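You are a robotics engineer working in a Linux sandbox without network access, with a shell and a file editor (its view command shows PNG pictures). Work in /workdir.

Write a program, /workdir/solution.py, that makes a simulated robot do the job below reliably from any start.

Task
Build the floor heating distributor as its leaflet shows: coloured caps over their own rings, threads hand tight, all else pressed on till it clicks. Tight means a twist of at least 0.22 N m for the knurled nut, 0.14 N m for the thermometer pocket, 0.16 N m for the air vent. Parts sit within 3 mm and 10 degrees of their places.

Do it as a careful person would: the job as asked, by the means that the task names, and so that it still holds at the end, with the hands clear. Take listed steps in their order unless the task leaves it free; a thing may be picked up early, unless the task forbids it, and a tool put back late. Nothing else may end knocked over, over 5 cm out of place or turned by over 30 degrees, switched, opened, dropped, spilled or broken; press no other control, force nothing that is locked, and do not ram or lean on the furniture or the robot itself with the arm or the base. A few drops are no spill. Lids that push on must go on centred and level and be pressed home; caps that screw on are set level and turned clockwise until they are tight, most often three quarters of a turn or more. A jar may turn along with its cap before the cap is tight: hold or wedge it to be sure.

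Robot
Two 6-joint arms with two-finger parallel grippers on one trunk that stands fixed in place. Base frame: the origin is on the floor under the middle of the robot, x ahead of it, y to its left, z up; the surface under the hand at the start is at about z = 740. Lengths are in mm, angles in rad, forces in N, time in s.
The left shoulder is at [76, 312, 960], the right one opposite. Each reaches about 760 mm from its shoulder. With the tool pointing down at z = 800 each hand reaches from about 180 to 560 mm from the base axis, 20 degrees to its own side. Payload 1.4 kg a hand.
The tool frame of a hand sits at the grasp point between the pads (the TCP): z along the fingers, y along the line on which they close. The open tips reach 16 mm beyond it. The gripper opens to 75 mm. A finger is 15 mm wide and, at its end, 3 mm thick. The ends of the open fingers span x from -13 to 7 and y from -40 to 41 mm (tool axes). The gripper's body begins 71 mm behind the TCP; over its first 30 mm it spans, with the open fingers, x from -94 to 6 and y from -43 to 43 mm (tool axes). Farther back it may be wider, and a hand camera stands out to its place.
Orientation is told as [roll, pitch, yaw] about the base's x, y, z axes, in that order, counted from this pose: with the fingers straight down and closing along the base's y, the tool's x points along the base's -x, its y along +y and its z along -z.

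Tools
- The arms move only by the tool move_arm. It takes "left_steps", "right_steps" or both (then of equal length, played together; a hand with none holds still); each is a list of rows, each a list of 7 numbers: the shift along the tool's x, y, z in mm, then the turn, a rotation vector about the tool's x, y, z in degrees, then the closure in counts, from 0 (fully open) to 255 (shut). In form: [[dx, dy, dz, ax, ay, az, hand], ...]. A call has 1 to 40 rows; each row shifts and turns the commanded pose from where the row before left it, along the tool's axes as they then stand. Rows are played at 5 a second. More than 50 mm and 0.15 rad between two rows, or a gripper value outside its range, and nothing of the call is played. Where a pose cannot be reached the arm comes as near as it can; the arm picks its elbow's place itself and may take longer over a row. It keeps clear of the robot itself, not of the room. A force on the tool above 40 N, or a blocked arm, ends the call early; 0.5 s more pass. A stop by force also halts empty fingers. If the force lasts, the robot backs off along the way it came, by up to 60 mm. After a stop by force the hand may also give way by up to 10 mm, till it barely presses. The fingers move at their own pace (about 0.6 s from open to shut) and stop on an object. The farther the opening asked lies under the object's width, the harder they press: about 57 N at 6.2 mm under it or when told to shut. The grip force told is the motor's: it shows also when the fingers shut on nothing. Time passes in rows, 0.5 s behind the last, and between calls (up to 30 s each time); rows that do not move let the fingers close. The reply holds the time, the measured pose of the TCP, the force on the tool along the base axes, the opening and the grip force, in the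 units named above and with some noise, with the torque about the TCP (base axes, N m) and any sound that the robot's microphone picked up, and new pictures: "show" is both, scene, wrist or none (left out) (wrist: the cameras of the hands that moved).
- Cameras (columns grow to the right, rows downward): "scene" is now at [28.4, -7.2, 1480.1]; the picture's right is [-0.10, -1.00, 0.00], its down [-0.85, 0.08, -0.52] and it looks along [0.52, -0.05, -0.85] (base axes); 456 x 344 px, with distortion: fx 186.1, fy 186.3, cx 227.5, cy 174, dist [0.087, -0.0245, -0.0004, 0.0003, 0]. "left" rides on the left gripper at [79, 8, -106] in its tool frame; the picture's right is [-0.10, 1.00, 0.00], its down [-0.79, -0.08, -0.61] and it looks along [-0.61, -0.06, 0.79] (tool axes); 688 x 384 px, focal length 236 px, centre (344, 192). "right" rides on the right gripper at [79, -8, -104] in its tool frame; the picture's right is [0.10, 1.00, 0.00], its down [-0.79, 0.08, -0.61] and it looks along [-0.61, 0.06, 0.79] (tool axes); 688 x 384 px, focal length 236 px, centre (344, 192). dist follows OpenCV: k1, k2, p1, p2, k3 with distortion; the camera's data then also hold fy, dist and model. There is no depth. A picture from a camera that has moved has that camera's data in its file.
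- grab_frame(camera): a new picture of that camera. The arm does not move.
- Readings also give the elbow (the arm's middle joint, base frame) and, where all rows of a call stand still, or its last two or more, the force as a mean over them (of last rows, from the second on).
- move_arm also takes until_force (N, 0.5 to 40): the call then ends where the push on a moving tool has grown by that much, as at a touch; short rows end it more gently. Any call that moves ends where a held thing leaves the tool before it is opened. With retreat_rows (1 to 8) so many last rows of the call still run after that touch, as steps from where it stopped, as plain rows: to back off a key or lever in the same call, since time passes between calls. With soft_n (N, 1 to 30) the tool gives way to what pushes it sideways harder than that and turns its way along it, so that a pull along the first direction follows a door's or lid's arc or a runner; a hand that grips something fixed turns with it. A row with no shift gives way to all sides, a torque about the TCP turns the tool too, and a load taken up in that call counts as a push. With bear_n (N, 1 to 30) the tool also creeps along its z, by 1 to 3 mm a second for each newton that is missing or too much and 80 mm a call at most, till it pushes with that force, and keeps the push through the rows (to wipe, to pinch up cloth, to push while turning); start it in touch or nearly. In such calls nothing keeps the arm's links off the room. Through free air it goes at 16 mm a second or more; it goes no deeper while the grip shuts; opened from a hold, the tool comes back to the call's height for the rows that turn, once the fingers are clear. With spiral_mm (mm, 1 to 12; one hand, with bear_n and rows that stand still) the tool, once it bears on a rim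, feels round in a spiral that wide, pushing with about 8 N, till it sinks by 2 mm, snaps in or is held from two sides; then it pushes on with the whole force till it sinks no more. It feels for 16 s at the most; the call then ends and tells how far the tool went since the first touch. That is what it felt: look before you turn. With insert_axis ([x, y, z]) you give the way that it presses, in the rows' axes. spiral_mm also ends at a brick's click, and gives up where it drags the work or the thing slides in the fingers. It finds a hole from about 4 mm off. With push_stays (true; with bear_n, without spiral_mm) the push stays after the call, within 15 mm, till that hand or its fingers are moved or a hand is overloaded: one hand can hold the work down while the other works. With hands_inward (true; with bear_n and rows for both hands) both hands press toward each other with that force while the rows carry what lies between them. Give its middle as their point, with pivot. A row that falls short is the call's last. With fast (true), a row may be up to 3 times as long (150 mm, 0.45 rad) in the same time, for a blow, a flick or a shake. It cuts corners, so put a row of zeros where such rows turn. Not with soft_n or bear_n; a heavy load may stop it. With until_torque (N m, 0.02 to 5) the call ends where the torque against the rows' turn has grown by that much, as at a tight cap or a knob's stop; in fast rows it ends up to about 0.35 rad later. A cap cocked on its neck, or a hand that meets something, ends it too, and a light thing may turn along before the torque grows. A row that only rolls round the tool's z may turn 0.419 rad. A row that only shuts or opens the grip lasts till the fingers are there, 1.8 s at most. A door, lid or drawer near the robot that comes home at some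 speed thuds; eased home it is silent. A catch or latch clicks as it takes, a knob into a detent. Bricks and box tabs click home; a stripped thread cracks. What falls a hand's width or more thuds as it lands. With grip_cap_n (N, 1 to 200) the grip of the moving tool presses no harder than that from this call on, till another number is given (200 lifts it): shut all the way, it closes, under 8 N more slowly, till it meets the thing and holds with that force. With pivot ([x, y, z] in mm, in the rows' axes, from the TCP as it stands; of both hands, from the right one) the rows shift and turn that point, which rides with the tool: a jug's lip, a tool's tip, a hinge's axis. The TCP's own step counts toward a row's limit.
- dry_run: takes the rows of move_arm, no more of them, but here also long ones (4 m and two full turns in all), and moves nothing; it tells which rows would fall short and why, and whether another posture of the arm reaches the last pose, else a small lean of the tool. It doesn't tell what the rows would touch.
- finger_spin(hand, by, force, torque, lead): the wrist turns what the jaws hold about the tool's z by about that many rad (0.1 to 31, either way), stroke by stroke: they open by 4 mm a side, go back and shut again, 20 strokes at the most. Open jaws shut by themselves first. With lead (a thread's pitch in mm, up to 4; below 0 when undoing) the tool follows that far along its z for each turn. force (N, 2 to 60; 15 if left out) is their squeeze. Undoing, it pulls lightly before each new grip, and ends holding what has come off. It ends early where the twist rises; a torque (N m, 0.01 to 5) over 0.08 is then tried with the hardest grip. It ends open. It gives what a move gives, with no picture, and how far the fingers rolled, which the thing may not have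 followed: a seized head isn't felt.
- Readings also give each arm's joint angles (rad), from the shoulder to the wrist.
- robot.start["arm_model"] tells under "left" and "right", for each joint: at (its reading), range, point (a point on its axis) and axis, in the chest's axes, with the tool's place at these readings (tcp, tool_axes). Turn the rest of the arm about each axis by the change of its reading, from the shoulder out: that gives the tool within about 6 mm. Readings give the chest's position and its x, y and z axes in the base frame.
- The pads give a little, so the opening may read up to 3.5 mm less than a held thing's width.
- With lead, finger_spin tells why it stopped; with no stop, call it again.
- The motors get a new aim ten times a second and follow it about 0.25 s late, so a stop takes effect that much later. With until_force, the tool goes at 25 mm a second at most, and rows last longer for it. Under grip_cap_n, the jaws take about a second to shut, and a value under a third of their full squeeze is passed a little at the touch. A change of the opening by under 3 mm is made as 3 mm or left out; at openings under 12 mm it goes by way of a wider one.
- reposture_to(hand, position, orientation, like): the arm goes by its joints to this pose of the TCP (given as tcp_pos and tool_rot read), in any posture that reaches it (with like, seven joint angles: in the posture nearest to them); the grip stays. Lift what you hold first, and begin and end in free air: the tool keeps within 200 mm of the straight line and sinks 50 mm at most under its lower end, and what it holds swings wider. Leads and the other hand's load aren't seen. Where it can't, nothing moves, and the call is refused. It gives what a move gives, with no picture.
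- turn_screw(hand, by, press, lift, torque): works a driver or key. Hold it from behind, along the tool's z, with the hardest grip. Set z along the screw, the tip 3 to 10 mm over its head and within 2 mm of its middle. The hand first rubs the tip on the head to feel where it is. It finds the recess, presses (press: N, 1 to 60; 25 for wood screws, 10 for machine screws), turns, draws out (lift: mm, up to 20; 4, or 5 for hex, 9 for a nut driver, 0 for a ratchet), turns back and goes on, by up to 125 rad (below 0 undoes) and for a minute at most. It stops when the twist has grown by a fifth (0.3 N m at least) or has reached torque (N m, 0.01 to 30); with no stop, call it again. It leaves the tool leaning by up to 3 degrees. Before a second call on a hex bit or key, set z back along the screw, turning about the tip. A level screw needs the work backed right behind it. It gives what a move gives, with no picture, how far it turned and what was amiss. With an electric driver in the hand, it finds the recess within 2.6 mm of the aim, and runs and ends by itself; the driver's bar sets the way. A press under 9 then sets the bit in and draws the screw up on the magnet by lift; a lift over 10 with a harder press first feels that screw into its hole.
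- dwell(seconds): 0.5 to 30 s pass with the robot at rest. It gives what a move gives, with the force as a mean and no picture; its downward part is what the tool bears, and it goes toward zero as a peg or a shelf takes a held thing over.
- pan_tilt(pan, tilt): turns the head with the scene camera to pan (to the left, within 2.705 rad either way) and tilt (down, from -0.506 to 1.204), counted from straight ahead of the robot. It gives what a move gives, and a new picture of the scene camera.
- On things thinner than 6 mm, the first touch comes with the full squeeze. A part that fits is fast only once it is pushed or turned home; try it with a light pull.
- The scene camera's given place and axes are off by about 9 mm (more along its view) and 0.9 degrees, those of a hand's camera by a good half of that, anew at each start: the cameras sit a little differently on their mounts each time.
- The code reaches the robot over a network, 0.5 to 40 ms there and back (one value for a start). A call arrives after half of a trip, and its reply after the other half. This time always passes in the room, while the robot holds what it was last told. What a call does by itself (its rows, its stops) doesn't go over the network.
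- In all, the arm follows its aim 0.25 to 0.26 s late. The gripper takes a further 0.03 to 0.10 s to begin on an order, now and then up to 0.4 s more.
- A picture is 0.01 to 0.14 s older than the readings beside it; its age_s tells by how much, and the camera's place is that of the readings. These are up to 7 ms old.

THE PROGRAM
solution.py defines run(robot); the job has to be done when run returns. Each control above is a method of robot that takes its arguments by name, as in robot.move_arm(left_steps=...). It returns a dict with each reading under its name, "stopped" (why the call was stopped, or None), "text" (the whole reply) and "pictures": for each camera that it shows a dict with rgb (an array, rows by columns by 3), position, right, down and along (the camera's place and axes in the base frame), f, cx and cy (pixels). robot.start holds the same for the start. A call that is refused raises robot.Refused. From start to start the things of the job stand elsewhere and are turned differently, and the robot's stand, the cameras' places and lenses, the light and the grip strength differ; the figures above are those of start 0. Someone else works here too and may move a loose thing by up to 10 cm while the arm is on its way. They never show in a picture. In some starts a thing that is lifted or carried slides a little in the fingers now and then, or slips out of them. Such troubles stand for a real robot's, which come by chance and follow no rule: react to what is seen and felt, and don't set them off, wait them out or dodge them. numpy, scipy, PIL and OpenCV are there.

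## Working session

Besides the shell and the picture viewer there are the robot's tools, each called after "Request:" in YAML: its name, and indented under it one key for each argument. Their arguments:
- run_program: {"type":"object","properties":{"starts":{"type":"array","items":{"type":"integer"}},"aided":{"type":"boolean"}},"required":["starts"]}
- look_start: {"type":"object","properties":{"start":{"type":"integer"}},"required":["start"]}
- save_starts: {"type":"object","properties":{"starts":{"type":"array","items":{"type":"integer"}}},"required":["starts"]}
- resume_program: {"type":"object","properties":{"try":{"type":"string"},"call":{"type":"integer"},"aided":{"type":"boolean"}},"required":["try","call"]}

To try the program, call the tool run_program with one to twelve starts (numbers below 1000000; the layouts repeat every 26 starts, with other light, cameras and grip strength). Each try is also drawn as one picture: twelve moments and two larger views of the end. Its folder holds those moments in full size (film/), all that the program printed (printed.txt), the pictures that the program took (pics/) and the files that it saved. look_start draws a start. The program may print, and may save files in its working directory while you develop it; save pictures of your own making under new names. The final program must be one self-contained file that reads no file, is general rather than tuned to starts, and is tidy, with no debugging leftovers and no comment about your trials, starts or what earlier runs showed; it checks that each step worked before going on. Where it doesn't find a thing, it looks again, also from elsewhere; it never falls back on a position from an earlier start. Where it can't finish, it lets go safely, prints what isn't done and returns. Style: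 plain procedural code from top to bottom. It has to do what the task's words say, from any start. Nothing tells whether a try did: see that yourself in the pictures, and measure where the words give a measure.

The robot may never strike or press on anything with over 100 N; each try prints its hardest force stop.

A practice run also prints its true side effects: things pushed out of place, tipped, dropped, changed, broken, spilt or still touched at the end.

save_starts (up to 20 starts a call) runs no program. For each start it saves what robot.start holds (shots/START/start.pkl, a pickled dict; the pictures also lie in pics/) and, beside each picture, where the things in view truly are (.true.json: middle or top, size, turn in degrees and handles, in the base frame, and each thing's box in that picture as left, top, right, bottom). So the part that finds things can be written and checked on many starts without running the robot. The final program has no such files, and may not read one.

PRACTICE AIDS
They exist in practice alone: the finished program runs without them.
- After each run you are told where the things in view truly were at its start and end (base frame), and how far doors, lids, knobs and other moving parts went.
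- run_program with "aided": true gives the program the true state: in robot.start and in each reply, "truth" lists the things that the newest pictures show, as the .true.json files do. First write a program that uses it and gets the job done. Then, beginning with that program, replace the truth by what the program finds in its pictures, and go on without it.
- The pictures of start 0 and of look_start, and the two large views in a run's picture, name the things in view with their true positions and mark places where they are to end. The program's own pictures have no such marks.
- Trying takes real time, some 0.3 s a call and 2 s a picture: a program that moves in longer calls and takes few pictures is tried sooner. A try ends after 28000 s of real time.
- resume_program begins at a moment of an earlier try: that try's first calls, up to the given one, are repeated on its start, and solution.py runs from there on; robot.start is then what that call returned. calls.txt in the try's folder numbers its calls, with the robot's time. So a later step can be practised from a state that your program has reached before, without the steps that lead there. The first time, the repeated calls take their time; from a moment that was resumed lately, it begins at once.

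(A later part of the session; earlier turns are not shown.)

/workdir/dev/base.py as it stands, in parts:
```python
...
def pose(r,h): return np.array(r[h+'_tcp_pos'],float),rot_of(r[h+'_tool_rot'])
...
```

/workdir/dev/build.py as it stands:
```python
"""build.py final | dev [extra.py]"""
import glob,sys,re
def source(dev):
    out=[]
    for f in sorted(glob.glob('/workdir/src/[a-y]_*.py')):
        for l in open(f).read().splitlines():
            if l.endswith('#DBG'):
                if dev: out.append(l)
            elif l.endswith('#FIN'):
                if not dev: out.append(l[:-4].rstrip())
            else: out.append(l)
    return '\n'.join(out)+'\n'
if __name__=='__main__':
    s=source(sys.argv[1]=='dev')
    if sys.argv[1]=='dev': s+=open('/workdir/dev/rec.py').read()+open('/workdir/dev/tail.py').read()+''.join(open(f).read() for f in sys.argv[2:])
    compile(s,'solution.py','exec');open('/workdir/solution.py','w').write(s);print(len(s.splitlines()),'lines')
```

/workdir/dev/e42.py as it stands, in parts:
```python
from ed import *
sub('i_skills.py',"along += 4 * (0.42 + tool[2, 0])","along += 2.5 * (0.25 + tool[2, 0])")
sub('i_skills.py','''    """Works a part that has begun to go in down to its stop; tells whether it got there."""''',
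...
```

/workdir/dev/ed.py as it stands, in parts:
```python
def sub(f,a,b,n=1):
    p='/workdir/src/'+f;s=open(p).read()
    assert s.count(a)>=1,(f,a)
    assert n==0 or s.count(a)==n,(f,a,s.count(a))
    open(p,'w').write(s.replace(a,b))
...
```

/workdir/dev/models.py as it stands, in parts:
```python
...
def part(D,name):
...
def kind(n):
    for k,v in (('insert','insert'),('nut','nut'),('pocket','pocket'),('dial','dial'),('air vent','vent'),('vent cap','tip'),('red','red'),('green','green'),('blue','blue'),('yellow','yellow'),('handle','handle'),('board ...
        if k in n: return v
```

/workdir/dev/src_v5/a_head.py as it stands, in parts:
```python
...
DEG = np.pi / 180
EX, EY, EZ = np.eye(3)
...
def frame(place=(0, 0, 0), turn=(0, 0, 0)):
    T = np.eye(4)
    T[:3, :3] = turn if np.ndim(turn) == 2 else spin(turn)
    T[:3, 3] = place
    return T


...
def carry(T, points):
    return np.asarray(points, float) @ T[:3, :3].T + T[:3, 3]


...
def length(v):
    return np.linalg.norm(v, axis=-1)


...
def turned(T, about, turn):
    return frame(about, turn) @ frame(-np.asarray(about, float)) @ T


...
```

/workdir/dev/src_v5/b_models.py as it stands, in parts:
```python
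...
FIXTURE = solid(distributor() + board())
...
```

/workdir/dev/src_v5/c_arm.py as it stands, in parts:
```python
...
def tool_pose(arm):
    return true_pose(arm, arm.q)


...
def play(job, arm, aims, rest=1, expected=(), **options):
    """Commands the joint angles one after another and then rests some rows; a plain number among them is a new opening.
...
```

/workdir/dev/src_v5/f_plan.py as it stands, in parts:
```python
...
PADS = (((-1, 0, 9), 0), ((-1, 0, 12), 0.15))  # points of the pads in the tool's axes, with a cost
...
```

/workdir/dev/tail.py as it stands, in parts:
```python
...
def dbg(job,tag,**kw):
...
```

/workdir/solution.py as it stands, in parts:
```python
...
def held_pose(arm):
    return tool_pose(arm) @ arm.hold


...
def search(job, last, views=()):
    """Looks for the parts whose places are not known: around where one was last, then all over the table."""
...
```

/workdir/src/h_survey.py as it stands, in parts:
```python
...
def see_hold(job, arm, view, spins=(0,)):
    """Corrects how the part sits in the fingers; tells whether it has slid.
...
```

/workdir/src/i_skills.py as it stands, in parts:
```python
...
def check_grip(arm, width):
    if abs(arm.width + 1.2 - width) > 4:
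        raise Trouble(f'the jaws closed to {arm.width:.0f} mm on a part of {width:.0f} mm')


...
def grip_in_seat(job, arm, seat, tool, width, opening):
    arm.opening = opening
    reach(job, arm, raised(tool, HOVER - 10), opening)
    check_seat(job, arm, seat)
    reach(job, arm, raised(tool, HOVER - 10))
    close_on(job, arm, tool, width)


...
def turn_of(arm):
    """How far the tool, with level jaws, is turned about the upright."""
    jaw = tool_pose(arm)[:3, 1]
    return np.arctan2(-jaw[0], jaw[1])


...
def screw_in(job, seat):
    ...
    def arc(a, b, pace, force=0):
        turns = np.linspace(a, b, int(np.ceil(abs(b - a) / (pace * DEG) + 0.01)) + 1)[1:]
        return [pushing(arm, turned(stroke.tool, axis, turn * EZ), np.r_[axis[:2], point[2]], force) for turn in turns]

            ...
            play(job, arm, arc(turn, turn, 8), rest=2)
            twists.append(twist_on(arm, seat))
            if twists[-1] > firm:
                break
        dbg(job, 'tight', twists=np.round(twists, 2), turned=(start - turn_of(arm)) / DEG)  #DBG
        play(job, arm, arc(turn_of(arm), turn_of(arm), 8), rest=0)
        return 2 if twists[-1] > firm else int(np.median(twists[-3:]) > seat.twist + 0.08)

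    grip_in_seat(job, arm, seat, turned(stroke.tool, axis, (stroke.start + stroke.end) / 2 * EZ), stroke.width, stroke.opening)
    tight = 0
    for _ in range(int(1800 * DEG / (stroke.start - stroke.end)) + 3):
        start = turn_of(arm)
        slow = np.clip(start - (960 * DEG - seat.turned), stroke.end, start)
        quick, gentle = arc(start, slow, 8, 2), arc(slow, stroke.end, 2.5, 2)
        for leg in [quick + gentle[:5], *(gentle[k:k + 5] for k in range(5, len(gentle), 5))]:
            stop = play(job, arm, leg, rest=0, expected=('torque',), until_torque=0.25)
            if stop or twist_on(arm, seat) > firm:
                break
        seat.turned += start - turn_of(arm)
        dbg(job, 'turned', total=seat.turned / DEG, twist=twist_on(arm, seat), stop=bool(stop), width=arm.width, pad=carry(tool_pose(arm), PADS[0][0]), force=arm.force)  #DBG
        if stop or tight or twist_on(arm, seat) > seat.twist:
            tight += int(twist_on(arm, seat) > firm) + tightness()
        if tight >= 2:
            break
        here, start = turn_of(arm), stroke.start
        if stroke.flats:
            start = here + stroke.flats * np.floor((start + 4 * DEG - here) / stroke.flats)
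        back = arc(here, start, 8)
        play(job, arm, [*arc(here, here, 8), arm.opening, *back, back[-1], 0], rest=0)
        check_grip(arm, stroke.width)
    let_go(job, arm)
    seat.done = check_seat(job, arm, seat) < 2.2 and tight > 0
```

```bash
cd /workdir; cp -r src dev/src_v6; cat src/a_head.py src/c_arm.py
```

```text
"""Builds the floor heating distributor of the leaflet with both arms.

Everything is worked out in the distributor's frame: the origin lies on the board under the middle
of the bar, x points away from the robot, y to its left and z up.  Lengths are in mm, angles in rad.
A pose is a 4 x 4 matrix; a part's own z runs from its lower end to its upper end.
"""
from functools import partial
from itertools import product
from types import SimpleNamespace as Record

import cv2
import numpy as np

DEG = np.pi / 180
EX, EY, EZ = np.eye(3)


# ---------------------------------------------------------------------------------------- geometry

def spin(vector):
    return cv2.Rodrigues(np.asarray(vector, float))[0]


def spin_of(R):
    axis = np.array([R[2, 1] - R[1, 2], R[0, 2] - R[2, 0], R[1, 0] - R[0, 1]]) / 2
    sine, cosine = np.linalg.norm(axis), (np.trace(R[:3, :3]) - 1) / 2
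    if cosine < -0.99:
        return cv2.Rodrigues(np.ascontiguousarray(R[:3, :3]))[0].ravel()
    return axis * np.arctan2(sine, cosine) / max(sine, 1e-12)


def frame(place=(0, 0, 0), turn=(0, 0, 0)):
    T = np.eye(4)
    T[:3, :3] = turn if np.ndim(turn) == 2 else spin(turn)
    T[:3, 3] = place
    return T


def inverse(T):
    return frame(-T[:3, :3].T @ T[:3, 3], T[:3, :3].T)


def carry(T, points):
    return np.asarray(points, float) @ T[:3, :3].T + T[:3, 3]


def nudge(x):
    return frame(x[:3], x[3:6])


def change(A, B):
    """The shift and turn from pose A to pose B, in A's axes."""
    D = inverse(A) @ B
    return np.r_[D[:3, 3], spin_of(D)]


def unit(v):
    v = np.asarray(v, float)
    return v / (np.linalg.norm(v, axis=-1, keepdims=True) + 1e-12)


def length(v):
    return np.linalg.norm(v, axis=-1)


def angle(a, b):
    return np.arccos(np.clip(unit(a) @ unit(b), -1, 1))


def shifted(T, by):
    return frame(by) @ T


def turned(T, about, turn):
    return frame(about, turn) @ frame(-np.asarray(about, float)) @ T


def raised(T, by):
    return shifted(T, (0, 0, by))


# ------------------------------------------------------------------- solids made of convex pieces

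def lathe(stuff, profile, T=np.eye(4), sides=20):
    """A turned body from its (radius, height) profile; with few sides, a prism over these flats."""
    a = (np.arange(sides) + 0.5) * 2 * np.pi / sides
    grow = 1.006 if sides > 8 else 1 / np.cos(np.pi / sides)
    rings = [carry(T, np.c_[grow * r * np.cos(a), grow * r * np.sin(a), np.full(sides, h)]) for r, h in profile]
    return [(stuff, rings[k], rings[k + 1]) for k in range(len(rings) - 1) if profile[k + 1][1] > profile[k][1]]


def block(stuff, x0, x1, y0, y1, z0, z1, T=np.eye(4)):
    low, high = (carry(T, [[x0, y0, z], [x1, y0, z], [x1, y1, z], [x0, y1, z]]) for z in (z0, z1))
    return [(stuff, low, high)]


def bore(radius, T):
    """The mouth of a hole that opens along the z of T."""
    return lathe('bore', [(radius, -0.05), (radius, 0.05)], T)


def moved(pieces, T):
    return [(stuff, carry(T, low), carry(T, high)) for stuff, low, high in pieces]


def solid(pieces):
    """Faces, edges and bounding balls of a list of (stuff, lower ring, upper ring)."""
    planes, balls, ends, faces, stuffs = [], [], [], [], []
    for stuff, low, high in pieces:
        n = len(low)
        nxt = np.roll(np.arange(n), -1)
        middle = (low.mean(0) + high.mean(0)) / 2
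        normals = unit(np.vstack([np.cross(low[nxt] + high[nxt] - low - high, high + high[nxt] - low - low[nxt])]
                                 + [np.cross(ring - ring.mean(0), ring[nxt] - ring.mean(0)).sum(0)
                                    for ring in (high, low)]))
        at = np.vstack([low, high[0], low[0]])
        normals *= np.sign(((at - middle) * normals).sum(1))[:, None]
        planes.append(np.c_[normals, (normals * at).sum(1)])
        balls.append([*middle, length(np.vstack([low, high]) - middle).max()])
        side, top, bottom = normals[:n], np.tile(normals[n], (n, 1)), np.tile(normals[n + 1], (n, 1))
        edges = [(high, high[nxt], top, side), (low, low[nxt], bottom, side), (low[nxt], high[nxt], side, side[nxt])]
        for a, b, one, other in edges[:1] if stuff == 'bore' else edges:
            ends.append(np.stack([a, b], 1))
            faces.append(np.stack([one, other], 1))
            stuffs += [stuff] * n
    faces = np.vstack(faces)
    return Record(pieces=pieces, planes=planes, balls=np.array(balls), ends=np.vstack(ends), faces=faces,
                  stuff=np.array(stuffs), sharp=(faces[:, 0] * faces[:, 1]).sum(1) < 0.75)


def hidden(shape, points, eye, slack=0.25):
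    """Which of the points the shape hides from the eye."""
    out = np.zeros(len(points), bool)
    rays, centres = eye - points, shape.balls[:, :3]
    square = (rays * rays).sum(1)[:, None] + 1e-9
    ahead = rays @ centres.T - (rays * points).sum(1)[:, None]
    t = np.clip(ahead / square, 0, 1)
    apart = (points * points).sum(1)[:, None] - 2 * points @ centres.T + (centres * centres).sum(1)
    near = apart - 2 * t * ahead + t * t * square < (shape.balls[:, 3] + 1) ** 2
    for k in np.flatnonzero(near.any(0)):
        i, planes = np.flatnonzero(near[:, k] & ~out), shape.planes[k]
        rate = rays[i] @ planes[:, :3].T + 1e-9
        t = (planes[:, 3] - slack - points[i] @ planes[:, :3].T) / rate
        out[i[np.where(rate < 0, t, 0).max(1) < np.where(rate > 0, t, 1).min(1)]] = True
    return out


# ------------------------------------------------------------------------------------ the two arms

JOINT_LOW = np.array([-2.583, -1.536, 0.035, -1.536, 0.035, -2.059])
JOINT_HIGH = np.array([3.019, 2.059, 3.054, 1.536, 3.107, 2.059])
LINK_MASS = np.array([0, 1.47, 0.98, 0.47, 0.40, 0.9])
DOWN = np.diag([-1.0, 1, -1])
WRIST = (-44, 0, -166.3)  # in the tool's axes
PLAY = np.r_[[0.6] * 3, [0.002] * 3]  # what the errors below leave unexplained
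GIVE = np.array([0.0034, 0.0037, 0.004, 0.112, 0.115, 0.105])  # of each joint under a load, in rad per N m
# How far an arm may differ from its drawing: joint zeros, sag under each joint's load, its foot, its camera.
ERROR_SPREAD = np.r_[[0.04] * 6, 0.001, 0.003, 0.003, 0.01, 0.02, 0.01, 15, 15, 8, [0.02] * 3, [1.2] * 3, [0.006] * 3]


def chain(side, q):
    """The tool's pose for these joint angles, with a point and the axis of each joint."""
    points = np.array([[60, 0, 960], [80, 0, 960], [80, 0, 1224], [20, 0, 1469], [20, 0, 1543], [20, 0, 1543.0]])
    points += 300 * side * EY
    axes = np.array([-side * EZ, EY, EY, EY, -side * EX, EY])
    R, t = np.eye(3), np.zeros(3)
    for k in range(6):
        step = spin(axes[k] * q[k])
        t, points[k], axes[k] = t + R @ (points[k] - step @ points[k]), R @ points[k] + t, R @ axes[k]
        R = R @ step
    return frame(t, R) @ frame((64, 133.7 * side, 1543), side * 90 * DEG * EX), points, axes


def joints_for(side, T):
    """The elbow-up joint angles for one or many poses of the tool, and by how much the arm is short of straight."""
    wx, wy, wz = (T[..., :3, :] @ (*WRIST, 1) - (60, 300 * side, 960)).T
    heading = np.arctan2(wy, wx)
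    cos, sin = np.cos(heading), np.sin(heading)
    x, z = ((cos * a + sin * b, cos * b - sin * a, c) for a, b, c in (T[..., :3, 0].T, T[..., :3, 2].T))
    pitch = np.arctan2(z[0], z[2]) % (2 * np.pi)
    cos, sin = np.cos(pitch), np.sin(pitch)
    out, up = np.hypot(wx, wy) - 20 - 74 * sin, wz - 74 * cos
    upper, fore = 264, np.hypot(60, 245)
    cosine = (out ** 2 + up ** 2 - upper ** 2 - fore ** 2) / (2 * upper * fore)
    bend = np.arccos(np.clip(cosine, -1, 1))
    shoulder = np.arctan2(out, up) - np.arctan2(fore * np.sin(bend), upper + fore * np.cos(bend))
    elbow = bend + np.arctan2(60, 245)
    roll = np.arctan2(x[1] * (sin * z[0] + cos * z[2]) - z[1] * (sin * x[0] + cos * x[2]), cos * x[0] - sin * x[2])
    q = [-side * heading, shoulder, elbow, pitch - shoulder - elbow, np.arccos(np.clip(-side * z[1], -1, 1)), -side * roll]
    return np.array(q).T, bend - 5 * np.maximum(cosine - 1, 0)


def joint_loads(side, q):
    """The torque of the arm's own weight about each joint, in N m."""
    T, points, axes = chain(side, q)
    centres = np.vstack([(points[:5] + points[1:]) / 2, carry(T, (-25, 0, -85))])
    lever = np.cumsum((centres * LINK_MASS[:, None])[::-1], 0)[::-1] - points * np.cumsum(LINK_MASS[::-1])[::-1, None]
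    return 9.81e-3 * (lever[:, 0] * axes[:, 1] - lever[:, 1] * axes[:, 0])


def foot(arm):
    """From the robot's base frame, as this arm has it, to the distributor's frame."""
    shoulder = frame((60, 300 * arm.side, 920))
    return arm.stand @ shoulder @ nudge(arm.errors[12:18]) @ inverse(shoulder)


def true_joints(arm, q):
    return q + arm.errors[:6] + arm.errors[6:12] * joint_loads(arm.side, q)


def true_pose(arm, q):
    """Where the tool truly is when the motors read q."""
    return foot(arm) @ chain(arm.side, true_joints(arm, q))[0] @ arm.local


def motor_joints(arm, T):
    """What the motors must read for the tool to be at T, and the room left to the joints' ends."""
    q, bend = joints_for(arm.side, inverse(foot(arm)) @ T @ inverse(arm.local))
    read = 2 * q - true_joints(arm, q)
    return read, min((np.minimum(q, read) - JOINT_LOW).min(), (JOINT_HIGH - np.maximum(q, read)).min(),
                     min(bend, bend + read[2] - q[2]) - 0.2)


def room(arm, T):
    return motor_joints(arm, T)[1]


def tool_pose(arm):
    return true_pose(arm, arm.q)


def held_pose(arm):
    return tool_pose(arm) @ arm.hold


def camera_mount(arm):
    return arm.mount @ nudge(arm.errors[18:24])


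def shoulder_of(arm):
    return carry(foot(arm), (60, 300 * arm.side, 960))


def heading_to(arm, place):
    away = np.asarray(place[:2]) - shoulder_of(arm)[:2]
    return np.arctan2(away[1], away[0])


def leaning(place, heading, tilt):
    """The tool's pose with level jaws and the fingers leaning from straight down toward the heading."""
    return frame(place, spin(heading * EZ) @ spin(-tilt * EY) @ DOWN)


def new_arm(name, side):
    mount = frame((79.3, 7.6 * side, -106.3), spin((90 + 5.6 * side) * DEG * EZ) @ spin(-37.7 * DEG * EX))
    return Record(name=name, side=side, mount=mount, stand=np.eye(4), errors=np.zeros(24), local=np.eye(4),
                  sightings=[], agreed=0, command=None, parked=False, grip=0, opening=OPEN,
                  part=None, hold=None, grasped=None, sagged=[], span=0, makeshift=False, taken_from=None)


def listen(job, reply):
    job.clicked |= any(line.startswith('heard') and ('snap' in line or 'click' in line) for line in reply['text'].splitlines())


def take_readings(job, reply):
    job.reply = reply
    listen(job, reply)
    for arm in job.arms:
        roll, pitch, yaw = reply[arm.name + '_tool_rot']
        arm.read = frame(reply[arm.name + '_tcp_pos'], spin(yaw * EZ) @ spin(pitch * EY) @ spin(roll * EX) @ DOWN)
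        arm.q = joints_for(arm.side, arm.read)[0]
        arm.width = reply[arm.name + '_gripper_width']
        arm.force = np.array(reply[arm.name + '_contact_force'])
        arm.torque = np.array(reply[arm.name + '_ft_torque'])


def fit_arm(arm):
    """Finds the arm's errors from all pictures in which its camera's true pose was seen."""
    arm.local = np.eye(4)
    for _ in range(3 if len(arm.sightings) < 8 else 1):
        terms = []
        for q, seen, doubt in arm.sightings:
            T, points, axes = chain(arm.side, true_joints(arm, q))
            camera = T @ camera_mount(arm)
            R, place = camera[:3, :3], camera[:3, 3]
            by_joint = np.vstack([R.T @ np.cross(axes, place - points).T, R.T @ axes.T])
            by_foot = np.block([[R.T, R.T @ np.cross(np.eye(3), place - (60, 300 * arm.side, 920)).T],
                                [np.zeros((3, 3)), R.T]])
            slope = np.hstack([by_joint, by_joint * joint_loads(arm.side, q), by_foot, np.eye(6)])
            miss = change(foot(arm) @ camera, seen) + slope @ arm.errors
            terms.append((slope, miss, np.linalg.inv(doubt + np.diag(PLAY ** 2))))
        trust = np.ones(len(terms))
        for _ in range(6):
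            normal = np.diag(ERROR_SPREAD ** -2.0) + sum(t * J.T @ W @ J for t, (J, _, W) in zip(trust, terms))
            errors = np.linalg.solve(normal, sum(t * J.T @ W @ e for t, (J, e, W) in zip(trust, terms)))
            trust = np.array([1 / (1 + (e - J @ errors) @ W @ (e - J @ errors) / 12) for J, e, W in terms])
        arm.errors = errors
    slope, miss, weight = terms[-1]
    mount = camera_mount(arm)
    arm.local = mount @ nudge(PLAY ** 2 * (weight @ (miss - slope @ errors))) @ inverse(mount)


# -------------------------------------------------------------------------------------------- rows

class Trouble(Exception):
    """A step did not go as it should."""


def play(job, arm, aims, rest=1, expected=(), **options):
    """Commands the joint angles one after another and then rests some rows; a plain number among them is a new opening.

    Tells why the arm was stopped, if that was for one of the expected reasons."""
    poses, grips = [arm.command], []
    for aim in aims:
        arm.grip = arm.grip if np.ndim(aim) else int(np.clip(round(255 * (1 - aim / OPEN)), 0, 255))
        poses += straight(poses[-1], chain(arm.side, aim)[0], 48, 0.148) if np.ndim(aim) else poses[-1:]
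        grips += [arm.grip] * (len(poses) - 1 - len(grips))
    poses, grips = poses + poses[-1:] * rest, grips + [arm.grip] * rest
    steps = [change(a, b) for a, b in zip(poses, poses[1:])]
    rows = [[*step[:3].round(4).tolist(), *(step[3:] / DEG).round(5).tolist(), grip] for step, grip in zip(steps, grips)]
    for first in range(0, len(rows), 40):
        last = min(first + 40, len(rows))
        try:
            take_readings(job, job.robot.move_arm(**{arm.name + '_steps': rows[first:last]}, **options))
        except job.robot.Refused as refusal:
            raise Trouble(f'a move was refused: {refusal}') from None
        arm.command, arm.grip = poses[last], grips[last - 1]
        stop = job.reply['stopped'] or ('out of reach' in job.reply['text'] and 'a pose was out of reach')
        if stop:
            arm.command = arm.read
            if not any(word in stop for word in expected):
                raise Trouble(stop)
            return stop
    if arm.part is not None and arm.grip == 255 and arm.width < 0.5 * arm.span:
        raise Trouble('the part has left the fingers')
    return None


def aim_of(arm):
    return joints_for(arm.side, arm.command)[0]


def straight(A, B, pace, turn=0.13):
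    """Poses along the straight way from A to B, pace mm apart at the most."""
    step = change(A, B)
    n = int(max(1, np.ceil(length(step[:3]) / pace), np.ceil(length(step[3:]) / min(turn, pace / 150))))
    return [A @ nudge(step * k / n) for k in range(1, n + 1)]


def swing(arm, q0, q1, pace):
    """Joint angles along the way from q0 to q1 by the joints, with a gentle start and end."""
    ends = [chain(arm.side, q0 + (q1 - q0) * k / 8)[0] for k in range(9)]
    steps = np.array([change(a, b) for a, b in zip(ends, ends[1:])])
    n = int(np.ceil(8 * max(length(steps[:, :3]).max() / pace, length(steps[:, 3:]).max() / 0.125, 0.1)))
    return [q0 + (q1 - q0) * k / n for k in np.r_[0.5:n, n]]


def line(arm, A, B, pace):
    return [motor_joints(arm, T)[0] for T in straight(A, B, pace)]


def glide(job, arm, goal, pace=10, **options):
    """Moves the tool in a straight line."""
    return play(job, arm, line(arm, true_pose(arm, aim_of(arm)), goal, pace), **options)


def sweep(job, arm, q):
    """Moves the arm by its joints."""
    arm.local, arm.parked = np.eye(4), False
    play(job, arm, swing(arm, aim_of(arm), q, 40))


def levers(arm, q, point):
    """The torque on each joint, in N m, for each newton along x, y and z at the point."""
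    _, points, axes = chain(arm.side, true_joints(arm, q))
    return np.cross(axes @ foot(arm)[:3, :3].T, point - carry(foot(arm), points)) / 1000


def pushing(arm, T, point, force):
    """The command at which the soft joints hold the tool at T while it pushes down at the point with this force.

    Where that is too much for the wrist, the push is slanted to relieve it."""
    q = motor_joints(arm, T)[0]
    lever = levers(arm, q, point)
    relief = max(abs(lever[3, 2]) * force - 3.0, 0) * np.sign(lever[3, 2]) / (lever[3, :2] @ lever[3, :2])
    return q + GIVE * (lever @ np.r_[relief * lever[3, :2], -force])
```

```bash
cd /workdir; cat src/g_move.py; cat dev/p16.py; grep -n "def patches_at" -A22 src/e_find.py
```

```text
# ----------------------------------------------------------------------------------- getting about

HOVER = 40
PARK = (250, 480, 980, 0, 0)
MIDWAY = (360, 260, 980, 0, 20)


def posture(arm, x, y, z, heading, tilt):
    """Joint angles for a pose that is told in the robot's base frame, for the left arm and in degrees."""
    return joints_for(arm.side, leaning((x, y * arm.side, z), heading * arm.side * DEG, tilt * DEG))[0]


def lifted(arm, T, level):
    """The pose over this one at the level, drawn back toward the shoulder as far as the reach demands."""
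    back = np.r_[unit((shoulder_of(arm) - T[:3, 3])[:2]), 0]
    poses = np.array([shifted(T, max(level - T[2, 3], 0) * (EZ + slope * back)) for slope in (0, 0.15, 0.3, 0.5, -0.3, 0.8)])
    return poses[np.argmax(leeway(arm, poses) > -0.02)]


def route(arm, heights, start, goal, opening):
    """Joint angles along a free way up, across and down, with the change of the jaws' opening; None if there is none."""
    points, widths = HAND, (arm.width, max(arm.width, opening or 0), opening or arm.width)
    if arm.part:
        points = np.vstack([HAND, np.pad(carry(arm.hold, arm.part.kind.corners), ((0, 0), (0, 2)))]).astype(np.float32)
    far = length((goal - start)[:2, 3]) > 60
    for level in (0, 80, 110, 140, 170, 200, 240):
        up, over = lifted(arm, start, level), lifted(arm, goal, level)
        ends = [motor_joints(arm, T)[0] for T in (up, over)]
        legs = [straight(up, start, 6), [up, *(true_pose(arm, q) for q in swing(arm, *ends, 10))], straight(over, goal, 6)]
        rising, across, sinking = (headroom(heights, np.array(leg), width, width, points) for leg, width in zip(legs, widths))
        lowest = headroom(np.zeros((1, *MAP_SIZE), np.float32), np.array(legs[1]), widths[1], widths[1], points)[0].min()
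        if (across[1].min() > (18 if far else 8) and (lowest > 72 or not far)
                and all(leg[0].min() > min(leg[0][-1], 4) - 0.5 for leg in (rising, sinking))
                and leeway(arm, np.array(legs[1])).min() > min(leeway(arm, np.array([start, goal])).min(), 0) - 0.03):
            return [*(line(arm, start, up, 22) if level > start[2, 3] else []), *([opening] if opening else []),
                    *swing(arm, *ends, 35), *(line(arm, over, goal, 18) if level > goal[2, 3] else [])]
    return None


def travel(job, arm, goal, opening=None):
    """Brings the tool to the goal, over all that stands on the table."""
    arm.local, arm.parked = np.eye(4), False
    heights, start = height_map(job), true_pose(arm, aim_of(arm))
    ways = [route(arm, heights, start, goal, opening)]
    if ways[0] is None:
        midway = true_pose(arm, posture(arm, *MIDWAY))
        ways = [route(arm, heights, start, midway, None), route(arm, heights, midway, goal, opening)]
    if any(way is None for way in ways):
        raise Trouble('there is no free way')
    play(job, arm, sum(ways, []), rest=2)
    miss = change(arm.command, arm.read)
    astray = length(miss[:3]) > 6 or length(miss[3:]) > 0.04
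    dbg(job, 'travel', arm=arm.name, goal=goal, miss=miss, rows=len(sum(ways, [])), legs=len(ways))  #DBG
    arm.command = arm.command @ nudge(miss * (1 if astray else 0.25))
    if astray:
        glide(job, arm, goal)


def park(job, arm):
    if not arm.parked:
        travel(job, arm, true_pose(arm, posture(arm, *PARK)), None if arm.part else OPEN)
        arm.parked = True


def reach(job, arm, goal, opening=None):
    """Travels to the goal once the other arm is out of the way."""
    park(job, job.arms[arm is job.arms[0]])
    travel(job, arm, goal, opening)


def held_up(arm, goal):
    return tool_pose(arm)[2, 3] > goal[2, 3] + 2 and arm.force[2] > 8


def steer(job, arm, goal, rises, point=(0, 0, 0)):
    """Comes down over the goal in steps; tells the pose to command for the tool's point to get there though the arm trails."""
    aim = goal
    for rise in rises:
        glide(job, arm, raised(aim, rise), pace=8)
        if held_up(arm, raised(goal, rise)):
            break
        aim = shifted(aim, 0.6 * (carry(raised(goal, rise), point) - carry(tool_pose(arm), point)))
    return aim


def rise(job, arm, by=HOVER, pace=12):
    """Lifts the tool straight up, as far as the arm can."""
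    start = true_pose(arm, aim_of(arm))
    heights = [height for height in np.linspace(by, 0, 9) if room(arm, raised(start, height)) > -0.02]
    glide(job, arm, raised(start, max(heights, default=0)), pace)
from calls import *
R=[];allv=[]
for run in sorted(os.path.basename(os.path.dirname(f)) for pat in sys.argv[1:] for f in glob.glob(f'/workdir/runs/{pat}_*/out.txt')):
    try: L,arms=replay(run)
    except StopIteration: continue
    job=Record(arms=arms,clicked=False);S=[];on=False
    for x in L:
        if x[0]=='note':
            t,v=x[1],x[2]
            if t=='put_in': kind=v['kind'];on=False
            if t=='stroke': S.append((kind,v,[]));on=True;ref=None
            if t=='done': on=False
            if t=='close_on' and on: 
                ref=carry(tool_pose(arm),PADS[0][0])-carry(v['tool']@nudge(v['miss']),PADS[0][0])
        elif x[0]=='move_arm':
            take_readings(job,x[2]);arm=arms['right_steps' in x[1]];rows=np.array(x[1][arm.name+'_steps'])
            if on and ref is not None and rows[-1,6]==255 and rows[:,6].min()<255 and len(rows)>4:
                T=tool_pose(arm);S[-1][2].append((carry(T,PADS[0][0])-ref-carry(S[-1][1]['tool'],PADS[0][0]))@T[:3,:3])
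    for kind,v,D in S:
        if D: D=np.array(D);allv+=list(D);R.append((length(D).max(),run,kind,v['arm'][0],'t%d'%np.degrees(np.arccos(v['tool'][2,2])),round(v['start']),round(v['end']),np.median(D,0),'xmax %.1f'%D[:,0].max()))
for r in sorted(R,key=lambda r:-r[0])[:22]: print('%.1f'%r[0],*r[1:])
allv=np.array(allv);print(len(allv),np.percentile(length(allv),[50,90,99]),allv.std(0),allv.mean(0))
73:def patches_at(job, views, point, radius, stuff, but=None):
74-    """Pieces of the views around a point, each with the things that may hide what lies there."""
75-    things = [(FIXTURE, frame(-1.5 * EZ))] + [(part.kind.shape, part.pose) for part in job.parts
76-                                       if part.pose is not None and part is not but and length(part.pose[:3, 3] - point) < 200]
77-    pieces = [patch(view, point, radius, stuff) for view in views]
78-    for piece in pieces:
79-        piece.others = [(shape, inverse(piece.camera) @ pose) for shape, pose in things]
80-    return pieces
81-
82-
83-def bores_shown(piece, kind, T):
84-    """How well the bores that face the camera show as dark holes: from -1 to 1, and 0 if none faces it."""
85-    for stuff, low, high in kind.shape.pieces:
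86-        low, high = carry(T, low), carry(T, high)
87-        centre = high.mean(0)
88-        if stuff == 'bore' and angle(high[0] - low[0], -centre) < 72 * DEG and in_sight(piece, centre[None])[0]:
89-            if not any(hidden(other, carry(inverse(at), [centre]), inverse(at)[:3, 3], -0.3)[0] for other, at in piece.others):
90-                hole, rim = (np.median(sample(piece.light, project(piece, high + step * unit(high - centre))))
91-                             for step in (-2.2, 2.2))
92-                return np.clip(5 * (rim - hole - (0.55 if kind.stuff == 'black' else 0.2)), -1, 1)
93-    return 0
94-
95-
```

```bash
cd /workdir/dev; cat > /tmp/e.py <<'EOF'
from ed import *
sub('i_skills.py','''        here, start = turn_of(arm), stroke.start
        if stroke.flats:
            start = here + stroke.flats * np.floor((start + 4 * DEG - here) / stroke.flats)
        back = arc(here, start, 8)
        play(job, arm, [*arc(here, here, 8), arm.opening, *back, back[-1], 0], rest=0)
        check_grip(arm, stroke.width)
''','''        while grip_anew() > 7.5 and stroke.start - stroke.end > 55 * DEG:
            stroke.start, stroke.flats = stroke.start - 15 * DEG, 0
        check_grip(arm, stroke.width)
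''')
sub('i_skills.py','''    grip_in_seat(job, arm, seat, turned(stroke.tool, axis, (stroke.start''','''    def grip_anew():
        """Opens the jaws, turns back to the stroke's start and shuts them; tells how far that squeezed them off the part."""
        here, start = turn_of(arm), stroke.start
        if stroke.flats:
            start = here + stroke.flats * np.floor((start + 4 * DEG - here) / stroke.flats)
        back = arc(here, start, 8)
        play(job, arm, [*arc(here, here, 8), arm.opening, *back, back[-1], 0], rest=0)
        dbg(job, 'anew', off=length(carry(tool_pose(arm) - turned(stroke.tool, axis, start * EZ), PADS[0][0])))  #DBG
        return length(carry(tool_pose(arm) - turned(stroke.tool, axis, start * EZ), PADS[0][0]))

    grip_in_seat(job, arm, seat, turned(stroke.tool, axis, (stroke.start''')
sub('e_find.py','''    things = [(FIXTURE, frame(-1.5 * EZ))] + [(part.kind.shape, part.pose) for part in job.parts
                                       if part.pose is not None and part is not but and length(part.pose[:3, 3] - point) < 200]
''','''    near = [part for part in job.parts if part.pose is not None and part is not but and length(part.pose[:3, 3] - point) < 200]
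    things = [(FIXTURE, frame(-1.5 * EZ))] + [(part.kind.shape, part.pose) for part in near]
''')
EOF
PYTHONPATH=. python3 /tmp/e.py; python3 p16.py 025 024 2>&1 | tail -30; python3 p11.py 025 | tail -40
```

```text
10.8 025_start65 nut r t144 65 -15 [ 5.66 -4.65  1.32] xmax 10.1
10.7 025_start65 nut r t144 65 -15 [ 1.21 -6.5   0.34] xmax 6.2
9.5 025_start43 nut l t114 10 -45 [-1.34 -1.76  0.18] xmax 3.0
7.8 025_start62 pocket l t120 10 -45 [-3.83 -0.12 -0.39] xmax 1.1
7.7 025_start50 nut r t129 65 -10 [-4.97  0.12 -2.04] xmax -2.5
7.5 025_start43 nut r t120 40 -10 [-4.67  0.15 -0.91] xmax -3.1
7.2 025_start62 nut r t114 40 -10 [-3.76 -0.83  2.  ] xmax -0.3
6.8 025_start62 nut l t108 5 -50 [-1.86  0.39  0.7 ] xmax 1.4
6.7 025_start48 nut r t114 40 -10 [-5.17  0.88  0.13] xmax -2.9
6.1 025_start43 pocket l t120 15 -45 [-3.84 -1.97 -1.87] xmax -2.4
5.9 025_start48 nut r t120 40 -10 [-3.59  0.77  1.02] xmax 0.1
5.4 025_start75 pocket l t144 20 -40 [-1.46 -1.54  2.43] xmax -0.9
5.2 025_start49 pocket l t144 20 -40 [-1.28 -0.26  2.57] xmax -0.2
5.2 025_start65 vent r t114 75 -10 [ 2.66 -2.37 -0.57] xmax 4.6
5.1 025_start70 nut l t144 40 -70 [-1.24 -0.73 -3.68] xmax -0.1
5.0 025_start50 nut l t126 25 -30 [-1.93 -0.48 -1.06] xmax -0.7
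4.8 025_start65 nut r t126 75 -30 [-0.57 -3.5   1.33] xmax 2.0
4.7 025_start70 nut r t114 85 -15 [-2.03 -1.66  0.7 ] xmax -0.2
4.5 025_start68 pocket l t144 20 -40 [-0.61 -1.29  1.77] xmax 1.3
4.5 025_start43 nut r t120 50 -20 [-1.96 -0.12  0.39] xmax 2.1
4.4 025_start70 pocket l t144 20 -40 [-1.75 -0.77 -1.48] xmax -0.1
4.4 025_start48 nut l t126 0 -35 [-1.79  0.03  1.45] xmax 0.6
1138 [2.38 4.5  7.35] [1.86 1.07 1.42] [-1.44 -0.63  0.13]
0.25 0.35 1 err 0.32 ez 0.02 first 0 ok 0.00
0.35 0.42 2 err 0.58 ez 0.97 first 2 ok 0.50
0.42 0.5 4 err 0.30 ez 1.04 first 4 ok 1.00
0.5 0.6 13 err 0.53 ez 0.99 first 11 ok 0.91
0.6 0.8 103 err 0.63 ez 0.79 first 76 ok 0.83
0.8 3 174 err 0.65 ez 0.65 first 115 ok 0.83
1 208 174
2 34 14
3 20 11
4 10 3
5 8 3
6 5 2
7 3 0
8 3 0
9 3 1
10 3 0
tilt 110 122 19 ok 0.79 a ok -1.88 a fail [-2.1 -1.2 -1.5 -1.5]
tilt 122 128 41 ok 0.78 a ok -1.56 a fail [-1.8 -1.3 -1.  -1.5  0.4 -2.  -0.8 -1.2 -2.2]
tilt 128 134 42 ok 0.95 a ok -1.48 a fail [-1.7 -1.7]
tilt 134 140 37 ok 0.92 a ok -1.16 a fail [-0.9 -1.7 -0.9]
tilt 140 146 34 ok 0.82 a ok -1.00 a fail [-0.4 -0.6 -0.7 -0.7 -0.8 -0.2]
tilt 146 181 35 ok 0.71 a ok -0.78 a fail [-0.7  0.3 -1.2 -0.8 -1.  -0.8 -1.  -1.1  0.1 -0.7]
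a -9 -2 24 21 | later 24 8
a -2 -1.5 54 48 | later 15 5
a -1.5 -1 61 54 | later 17 6
a -1 -0.5 43 30 | later 6 1
a -0.5 0 20 18 | later 9 6
a 0 0.5 6 3 | later 8 5
a 0.5 1 0 0 | later 2 1
a 1 9 0 0 | later 8 2
```

```bash
cd /workdir; python3 dev/build.py dev; cd dev; (OMP_NUM_THREADS=1 timeout 500 python3 fake.py 13 > /tmp/fake13.log 2>&1; tail -3 /tmp/fake13.log; tail -3 /tmp/fake13/out.txt | cut -c1-200; grep -c anew /tmp/fake13/out.txt; grep anew /tmp/fake13/out.txt | head -5); cd ..; python3 dev/build.py final; grep -n "dbg\|#DBG\|#FIN" solution.py; python3 -m pyflakes solution.py 2>&1 | head; awk '{ if (length($0) > 140) print FILENAME": "FNR": "length($0) }' solution.py; grep -n "#" solution.py | grep -v "^[0-9]*:# ---" 
```

```text
2107 lines
The distributor is built.
END 1747.6 real 71 cpu 71
[('insert', 0), ('insert', 0), ('insert', 0), ('insert', 0), ('nut', np.float64(0.39)), ('nut', np.float64(0.4)), ('nut', np.float64(0.38)), ('nut', np.float64(0.38)), ('red', True), ('yellow', True),
94
 308.1 #198 anew off=1.36
 314.9 #200 anew off=1.36
 321.8 #202 anew off=1.36
 328.6 #204 anew off=1.36
 335.4 #206 anew off=1.36
2021 lines
python3.13: No module named pyflakes
152:BENCH = (-420.0, 150.0, -595.0, 625.0)  # the free part of the table
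157:# The wooden holders: x, y, half width, height, bore radius, offset of the bores.
193:# A finger's sections along the tool's z: z, x of the edge near the camera, x of the far edge, thickness.
275:WRIST = (-44, 0, -166.3)  # in the tool's axes
276:PLAY = np.r_[[0.6] * 3, [0.002] * 3]  # what the errors below leave unexplained
277:GIVE = np.array([0.0034, 0.0037, 0.004, 0.112, 0.115, 0.105])  # of each joint under a load, in rad per N m
278:# How far an arm may differ from its drawing: joint zeros, sag under each joint's load, its foot, its camera.
512:BLOOM = 0.25  # by how many pixels a thing's rim may seem grown or shrunk
783:# Hue and its tolerance in degrees, and the least saturation, from logarithms of the colours' ratios.
787:SURE, LIKELY = 0.72, 0.42  # how well a part has to match the pictures
814:    if 'orange' in stuffs:  # in the shade it is more saturated than wood, in glare it turns yellow
996:        weight *= 0.15 if view.grey[1] > np.log(235) else 1  # glare
1127:# Where the jaws may take a part: a point, the axis of the part along which they close, width, opening and a cost.
1139:PADS = (((-1, 0, 9), 0), ((-1, 0, 12), 0.15))  # points of the pads in the tool's axes, with a cost
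1140:# In tight places: shifts of the hand along the tool's x and z, and by how much less the jaws open.
1143:# The tilts in which a part may be set down, with a cost for those in which it may roll or topple.
1146:TIPPING = 0.02  # the cost of each degree by which a part tips into its rest
1185:    cost += 5 * np.maximum(0.08 - leeway(arm, frame(lift * EZ) @ poses), 0)  # an outstretched arm aims badly
1397:HEAD_VIEWS = ((0, 1.0), (-0.2, 0.8), (0.2, 0.9), (0, 0.8))  # pan and tilt
1398:# Views in the robot's base frame, for the left arm: x, y, z, heading and tilt in degrees.
1401:# Views close to the distributor, in its frame: x, y, z, heading beyond the straight one, tilt and roll.
1403:# From where a place is searched: heading beyond the straight one, and how steeply the camera looks down.
1493:    if missing(job) and views:  # one part may have been taken for another
1665:# Where a part feels for its way in, one after another: mm beyond the seat's axis as the hand sees it, and to the left.
1716:        along += 2.5 * (0.25 + tool[2, 0])  # a leaning hand is pushed ahead as the part touches
1815:RESERVE = 10 * DEG  # of a stroke, for the last twist
1906:DIRECT = 1.6  # the cost up to which a part is brought to its seat without a thought of setting it down on the way
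```

```bash
cd /workdir; cat > /tmp/lint.py <<'EOF'
import ast,re,sys,builtins
s=open('/workdir/solution.py').read();t=ast.parse(s)
names=[n.id for n in ast.walk(t) if isinstance(n,ast.Name) and isinstance(n.ctx,ast.Load)]
from collections import Counter
C=Counter(names)
top=[]
for n in t.body:
    if isinstance(n,(ast.FunctionDef,ast.ClassDef)): top.append(n.name)
    elif isinstance(n,ast.Assign):
        top+=[x.id for tg in n.targets for x in ast.walk(tg) if isinstance(x,ast.Name)]
    elif isinstance(n,(ast.Import,ast.ImportFrom)): top+=[a.asname or a.name for a in n.names]
print('unused top',[n for n in top if not C[n]]); print('dups',[n for n,c in Counter(top).items() if c>1])
for f in ast.walk(t):
    if isinstance(f,ast.FunctionDef):
        loads={n.id for n in ast.walk(f) if isinstance(n,ast.Name) and isinstance(n.ctx,ast.Load)}
        stores={n.id for n in ast.walk(f) if isinstance(n,ast.Name) and isinstance(n.ctx,ast.Store)}|{a.arg for a in f.args.args}
        u=[x for x in stores-loads if x!='_']
        if u: print('unused local',f.name,u)
for f in t.body:
    if isinstance(f,ast.FunctionDef):
        loads={n.id for n in ast.walk(f) if isinstance(n,ast.Name) and isinstance(n.ctx,ast.Load)}
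        stores={n.id for n in ast.walk(f) if isinstance(n,ast.Name) and isinstance(n.ctx,ast.Store)}|{a.arg for a in ast.walk(f) if isinstance(a,ast.arg)}|{n.name for n in ast.walk(f) if isinstance(n,(ast.FunctionDef,ast.ExceptHandler))}
        u=[x for x in loads-stores-set(top) if not hasattr(builtins,x)]
        if u: print('undefined',f.name,u)
attrs_l=Counter(n.attr for n in ast.walk(t) if isinstance(n,ast.Attribute) and isinstance(n.ctx,ast.Load))
st={n.attr for n in ast.walk(t) if isinstance(n,ast.Attribute) and isinstance(n.ctx,ast.Store)}|{k.arg for n in ast.walk(t) if isinstance(n,ast.Call) and getattr(n.func,'id','')=='Record' for k in n.keywords if k.arg}
print('attrs never read',[a for a in st if not attrs_l[a]])
print([ (i+1,l) for i,l in enumerate(s.splitlines()) if re.search(r'open\(|pickle|truth|import ',l)])
EOF
python3 /tmp/lint.py; cp solution.py dev/final_v1.py
```

```text
unused top []
dups ['GRIPS']
unused local see_hold ['job']
attrs never read []
[(7, 'from functools import partial'), (8, 'from itertools import product'), (9, 'from types import SimpleNamespace as Record'), (11, 'import cv2'), (12, 'import numpy as np')]
```

```bash
cd /workdir; grep -n "GRIPS" solution.py; grep -n "def see_hold" -A42 solution.py; grep -n "see_hold(" src/*.py
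```

```text
1128:ROUND_GRIPS = {
1136:GRIPS = {name: [(height * EZ, *rest) for height, *rest in grips] for name, grips in ROUND_GRIPS.items()}
1137:GRIPS['handle'] = [(14 * EZ, EY, 59.4, 73, 0), (9 * EZ, EX, 17.6, 31, 0.1), ((0, 22, 13.9), EZ, 20.2, 36, 0.3),
1157:        for n, ((point, jaw, width, opening, cost), (pad, extra)) in enumerate(product(GRIPS[kind.name], PADS)):
1560:def see_hold(job, arm, view, spins=(0,)):
1561-    """Corrects how the part sits in the fingers; tells whether it has slid.
1562-
1563-    The picture tells little along the line of sight, so there the part stays where it was grasped, unless it has sagged."""
1564-    kind, before = arm.part.kind, arm.hold
1565-    own = Record(**{**vars(view), 'camera': camera_mount(arm), 'masked': np.zeros_like(view.masked)})
1566-    pieces = [patch(own, middle(kind, before), kind.reach + 25, kind.stuff)]
1567-    pieces[0].others = [(solid(gripper(arm.width + 1.2)), inverse(own.camera))]
1568-    sight, down = (spin(np.arctan2(way[0], way[2]) * EY) for way in (middle(kind, before) - own.camera[:3, 3], -tool_pose(arm)[2]))
1569-    twist = 0.05 if kind.name == 'handle' else 0.015
1570-    starts = [(arm.grasped @ frame(turn=a * DEG * EZ), False) for a in spins] + [(T, True) for T in arm.sagged]
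1571-    fits = [(refine(pieces, kind, T, (1.5, 0.6, 0.5, twist, 0.015, twist), sight), T, sagged) for T, sagged in starts]
1572-    mark, arm.hold, start, sagged = max(((match(pieces, kind, fit[0]) - 0.03 * fit[2], *fit) for fit in fits), key=lambda fit: fit[0])
1573-    arm.grasped = arm.grasped if sagged else start
1574-    starts = [turned(shifted(arm.hold, down @ (x, 0, z)), PADS[0][0], turn * EY)
1575-              for x, z, turn in product((0, -5, 5), (0, -4, 5, 10), (0, -0.25, 0.25))]
1576-    starts.sort(key=lambda T: -match(pieces, kind, T))
1577-    fits = [refine(pieces, kind, T, (1.5, 0.8, 4, 0.04, 0.15, 0.04), down) for T in [arm.hold, before, *starts[:2]]]
1578-    doubts = [0.04 + min(np.dot(apart(kind, T, arm.hold), (0.015, 0.6)), 0.16) for T in fits]
1579-    loose_mark, loose = max(((match(pieces, kind, T) - doubt, T) for T, doubt in zip(fits, doubts)), key=lambda fit: fit[0])
1580-    if loose_mark > max(mark, LIKELY - 0.1):
1581-        arm.hold, arm.sagged = loose, [loose]
1582-    shift, turn = apart(kind, arm.hold, before)
1583-    slid = shift > 3 or turn > 6 * DEG
1584-    return slid
1585-
1586-
1587-# ------------------------------------------------------------------------ taking and setting down
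1588-
1589-def close_on(job, arm, tool, width):
1590-    """Comes down with open jaws to this pose of the tool and shuts them on something of this width."""
1591-    aim = steer(job, arm, tool, (14, 5, 0))
1592-    if length((tool_pose(arm) - tool)[:3, 3]) > 1.5 and not held_up(arm, tool):
1593-        glide(job, arm, aim)
1594-    if held_up(arm, tool) or length((tool_pose(arm) - tool)[:3, 3]) > 5:
1595-        raise Trouble('the fingers are held up')
1596-    play(job, arm, [0])
1597-    check_grip(arm, width)
1598-
1599-
1600-def check_grip(arm, width):
1601-    if abs(arm.width + 1.2 - width) > 4:
1602-        raise Trouble(f'the jaws closed to {arm.width:.0f} mm on a part of {width:.0f} mm')
src/h_survey.py:173:def see_hold(job, arm, view, spins=(0,)):
src/i_skills.py:58:    see_hold(job, arm, look(job, arm), (0, 15, 30, -15) if part.kind.name == 'pocket' else (0,))
src/i_skills.py:74:    if not see_hold(job, arm, look(job, arm)):
src/i_skills.py:135:        if see_hold(job, arm, view):
```

```bash
cd /workdir; sed -n 196,204p src/h_survey.py; cat dev/tail.py; cat dev/rec.py; sed -n 1,30p src/f_plan.py
```

```text
    slid = shift > 3 or turn > 6 * DEG
    dbg(job, 'see_hold', kind=kind.name, mark=mark, loose=loose_mark, before=before, hold=arm.hold, slid=slid, pose=held_pose(arm))  #DBG
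    return slid

import os,traceback
np.set_printoptions(precision=2,suppress=True,linewidth=250)
def short(n):
    for k,v in (('insert','insert'),('nut','nut'),('pocket','pocket'),('dial','dial'),('air vent','vent'),('vent cap','tip'),('red','red'),('green','green'),('blue','blue'),('yellow','yellow'),('handle','handle')):
        if k in n: return v
    return n
def brief(v):
    if isinstance(v,np.ndarray) and v.shape==(4,4): return f'{v[:3,3].round(1)}t{np.degrees(np.arccos(np.clip(v[2,2],-1,1))):.0f}h{np.degrees(np.arctan2(v[1,2],v[0,2])):.0f}'
    if isinstance(v,(float,np.floating)): return f'{v:.2f}'
    return str(v)
def truths(job):
    off=np.r_[np.round((inverse(job.arms[0].stand)[:2,3]-(40,35))/50)*50+(40,35),749]
    return [(short(t['name']),np.array(t['centre'])-off,t.get('tilt'),t.get('yaw')) for t in job.robot.truth]
def dbg(job,tag,**kw):
    r=job.robot
    if not hasattr(r,'note'): return
    r.note(tag,dict(kw,call=r.n,t=r.time))
    if tag in('look','travel') and not (tag=='travel' and (length(kw['miss'][:3])>4 or kw['legs']>1)): return
    if tag=='found':
        for n,P,m in kw['parts']: print('   ',n,brief(P),'%.2f'%m)
        return
    line=' '.join(f'{k}={brief(v)}' for k,v in kw.items() if not(tag=='see_hold' and k in('before','hold')) and not(tag=='close_on' and k=='tool'))
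    if tag=='see_hold': line+=f" d={middle(KINDS[kw['kind']],kw['hold'])-middle(KINDS[kw['kind']],kw['before'])} a={angle(kw['hold'][:3,2],kw['before'][:3,2])/DEG:.1f}"
    if tag in('see_hold','see_again','check_seat','axis_of'):
        k=KINDS[kw['kind']];P=kw.get('pose') if tag!='check_seat' else next(s for s in job.seats if s.kind is k and not s.done).pose
        c=[(length(x-middle(k,P)),x,t,y) for n,x,t,y in truths(job) if n==k.name]
        if c: d,x,t,y=min(c,key=lambda c:c[0]);line+=f' TRUE-EST={(x-middle(k,P)).round(1)} t{t} y{y}'
    print(f'{r.time:6.1f} #{r.n} {tag}',line,flush=True)
main=run
def run(robot):
    sys.stdout=open('out.txt','w');robot=Rec(robot);t0=time.time()
    try: main(robot)
    except Exception: traceback.print_exc(file=sys.stdout)
    print('END',robot.time,'real',round(time.time()-t0),'cpu',round(time.process_time()),flush=True)
import pickle,sys,time,numpy as np
class Rec:
    """logs every call, without the pixels"""
    def __init__(s,robot,verbose=False):
        s.r=robot;s.start=robot.start;s.Refused=robot.Refused;s.n=0;s.last=robot.start;s.f=open('log.pkl','wb');s.put('start',{},robot.start);s.truth=[];s.time=0;s.limit=1e9
    def put(s,n,kw,r):
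        r=dict(r);r['pictures']={c:{k:v for k,v in p.items() if k!='rgb'} for c,p in r.get('pictures',{}).items()};pickle.dump((n,kw,r),s.f);s.f.flush()
    def note(s,tag,x): pickle.dump(('note',tag,x),s.f);s.f.flush()
    def __getattr__(s,n):
        def f(**kw):
            r=getattr(s.r,n)(**kw);s.n+=1;s.put(n,kw,r);s.last=r;s.time=r.get('time_s',s.time)
            for l in r['text'].splitlines():
                if l.startswith('heard'): print(f'{s.time:6.1f} #{s.n}',l,flush=True)
            if s.time>s.limit: raise TimeoutError
            if n=='grab_frame': s.truth=r.get('truth',[])
            return r
        return f
def read_log(run):
    f=open(f'/workdir/runs/{run}/log.pkl','rb');out=[]
    while True:
        try: out.append(pickle.load(f))
        except (EOFError,pickle.UnpicklingError): return out


# ------------------------------------------------------------------------- where the hand has room

CELL, MAP_CORNER, MAP_SIZE = 2.0, np.array([-720.0, -900.0]), (500, 900)


def hand_points():
    """Points on the hand's skin: x, y, z in the tool's axes, and how y grows with the held width and the opening."""
    points = []
    sections = np.array([(16, 3, -4, 1.2), *FINGER, (-70, 9, -62, 26)])[::-1]
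    for z in (16, 13, 8, 2, -4, -11, -18, -25, -32, -39, -46, -54, -62):
        near, thick = (np.interp(z, sections[:, 0], column) for column in sections.T[1::2])
        for x in (near, np.interp(z, (-54, 13, 16), (-94, -7, -4))):
            for side in (1, -1):
                points += [(x, 0, z, side / 2, 0), (x, side * thick, z, 0, side / 2)]
                points += [(x, side * thick / 2, z, side / 4, side / 4)] if thick > 7 else []
    profile = [(x, -69) for x in np.linspace(-96, 9, 8)] + [(-96, -54), *product((-96, 9), (-86, -103))]
    points += [(x, y, z, 0, 0) for x, z in profile for y in np.linspace(-52, 52, 9)]
    points += [(x, y, z, 0, 0) for x, z in ((-85, -135), (-85, -175), (30, -104), (50, -102)) for y in (-24, -8, 8, 24)]
    camera = frame((79.3, 0, -106.3), -37.7 * DEG * EY)
    return np.array(points + [(*carry(camera, (x, y, z)), 0, 0) for x in (-15, 0, 15) for z in (-18, 7)
                              for y in (-24, -8, 8, 24)], np.float32)


HAND = hand_points()


def height_map(job, but=()):
    """How high things stand on the table: grown by a little, and by a good margin."""
```

```bash
cd /workdir/dev; cat > /tmp/e.py <<'EOF'
from ed import *
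sub('h_survey.py','def see_hold(job, arm, view, spins=(0,)):','def see_hold(arm, view, spins=(0,)):')
sub('h_survey.py','''    slid = shift > 3 or turn > 6 * DEG
    dbg(job, 'see_hold', kind=kind.name, mark=mark, loose=loose_mark, before=before, hold=arm.hold, slid=slid, pose=held_pose(arm))  #DBG
    return slid
''','''    dbg(None, 'see_hold', kind=kind.name, mark=mark, loose=loose_mark, before=before, hold=arm.hold, slid=shift > 3 or turn > 6 * DEG, pose=held_pose(arm))  #DBG
    return shift > 3 or turn > 6 * DEG
''')
sub('i_skills.py','see_hold(job, arm,','see_hold(arm,',3)
EOF
PYTHONPATH=. python3 /tmp/e.py; python3 - <<'EOF'
p='/workdir/dev/tail.py';s=open(p).read()
s=s.replace("def dbg(job,tag,**kw):\n    r=job.robot","JOBS=[None]\ndef dbg(job,tag,**kw):\n    job=JOBS[0]=job or JOBS[0]\n    r=job.robot");open(p,'w').write(s)
EOF
cd ..; python3 dev/build.py dev; (cd dev; OMP_NUM_THREADS=1 timeout 500 python3 fake.py 5 > /tmp/fake5.log 2>&1; tail -3 /tmp/fake5/out.txt | cut -c1-200); python3 dev/build.py final; python3 /tmp/lint.py; cp solution.py dev/final_v1.py
```

```text
2108 lines
The distributor is built.
END 1953.7 real 79 cpu 80
[('insert', 0), ('insert', 0), ('insert', 0), ('insert', 0), ('nut', np.float64(0.37)), ('nut', np.float64(0.37)), ('nut', np.float64(0.39)), ('nut', np.float64(0.39)), ('red', True), ('yellow', True)
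2020 lines
unused top []
dups ['GRIPS']
attrs never read []
[(7, 'from functools import partial'), (8, 'from itertools import product'), (9, 'from types import SimpleNamespace as Record'), (11, 'import cv2'), (12, 'import numpy as np')]
```

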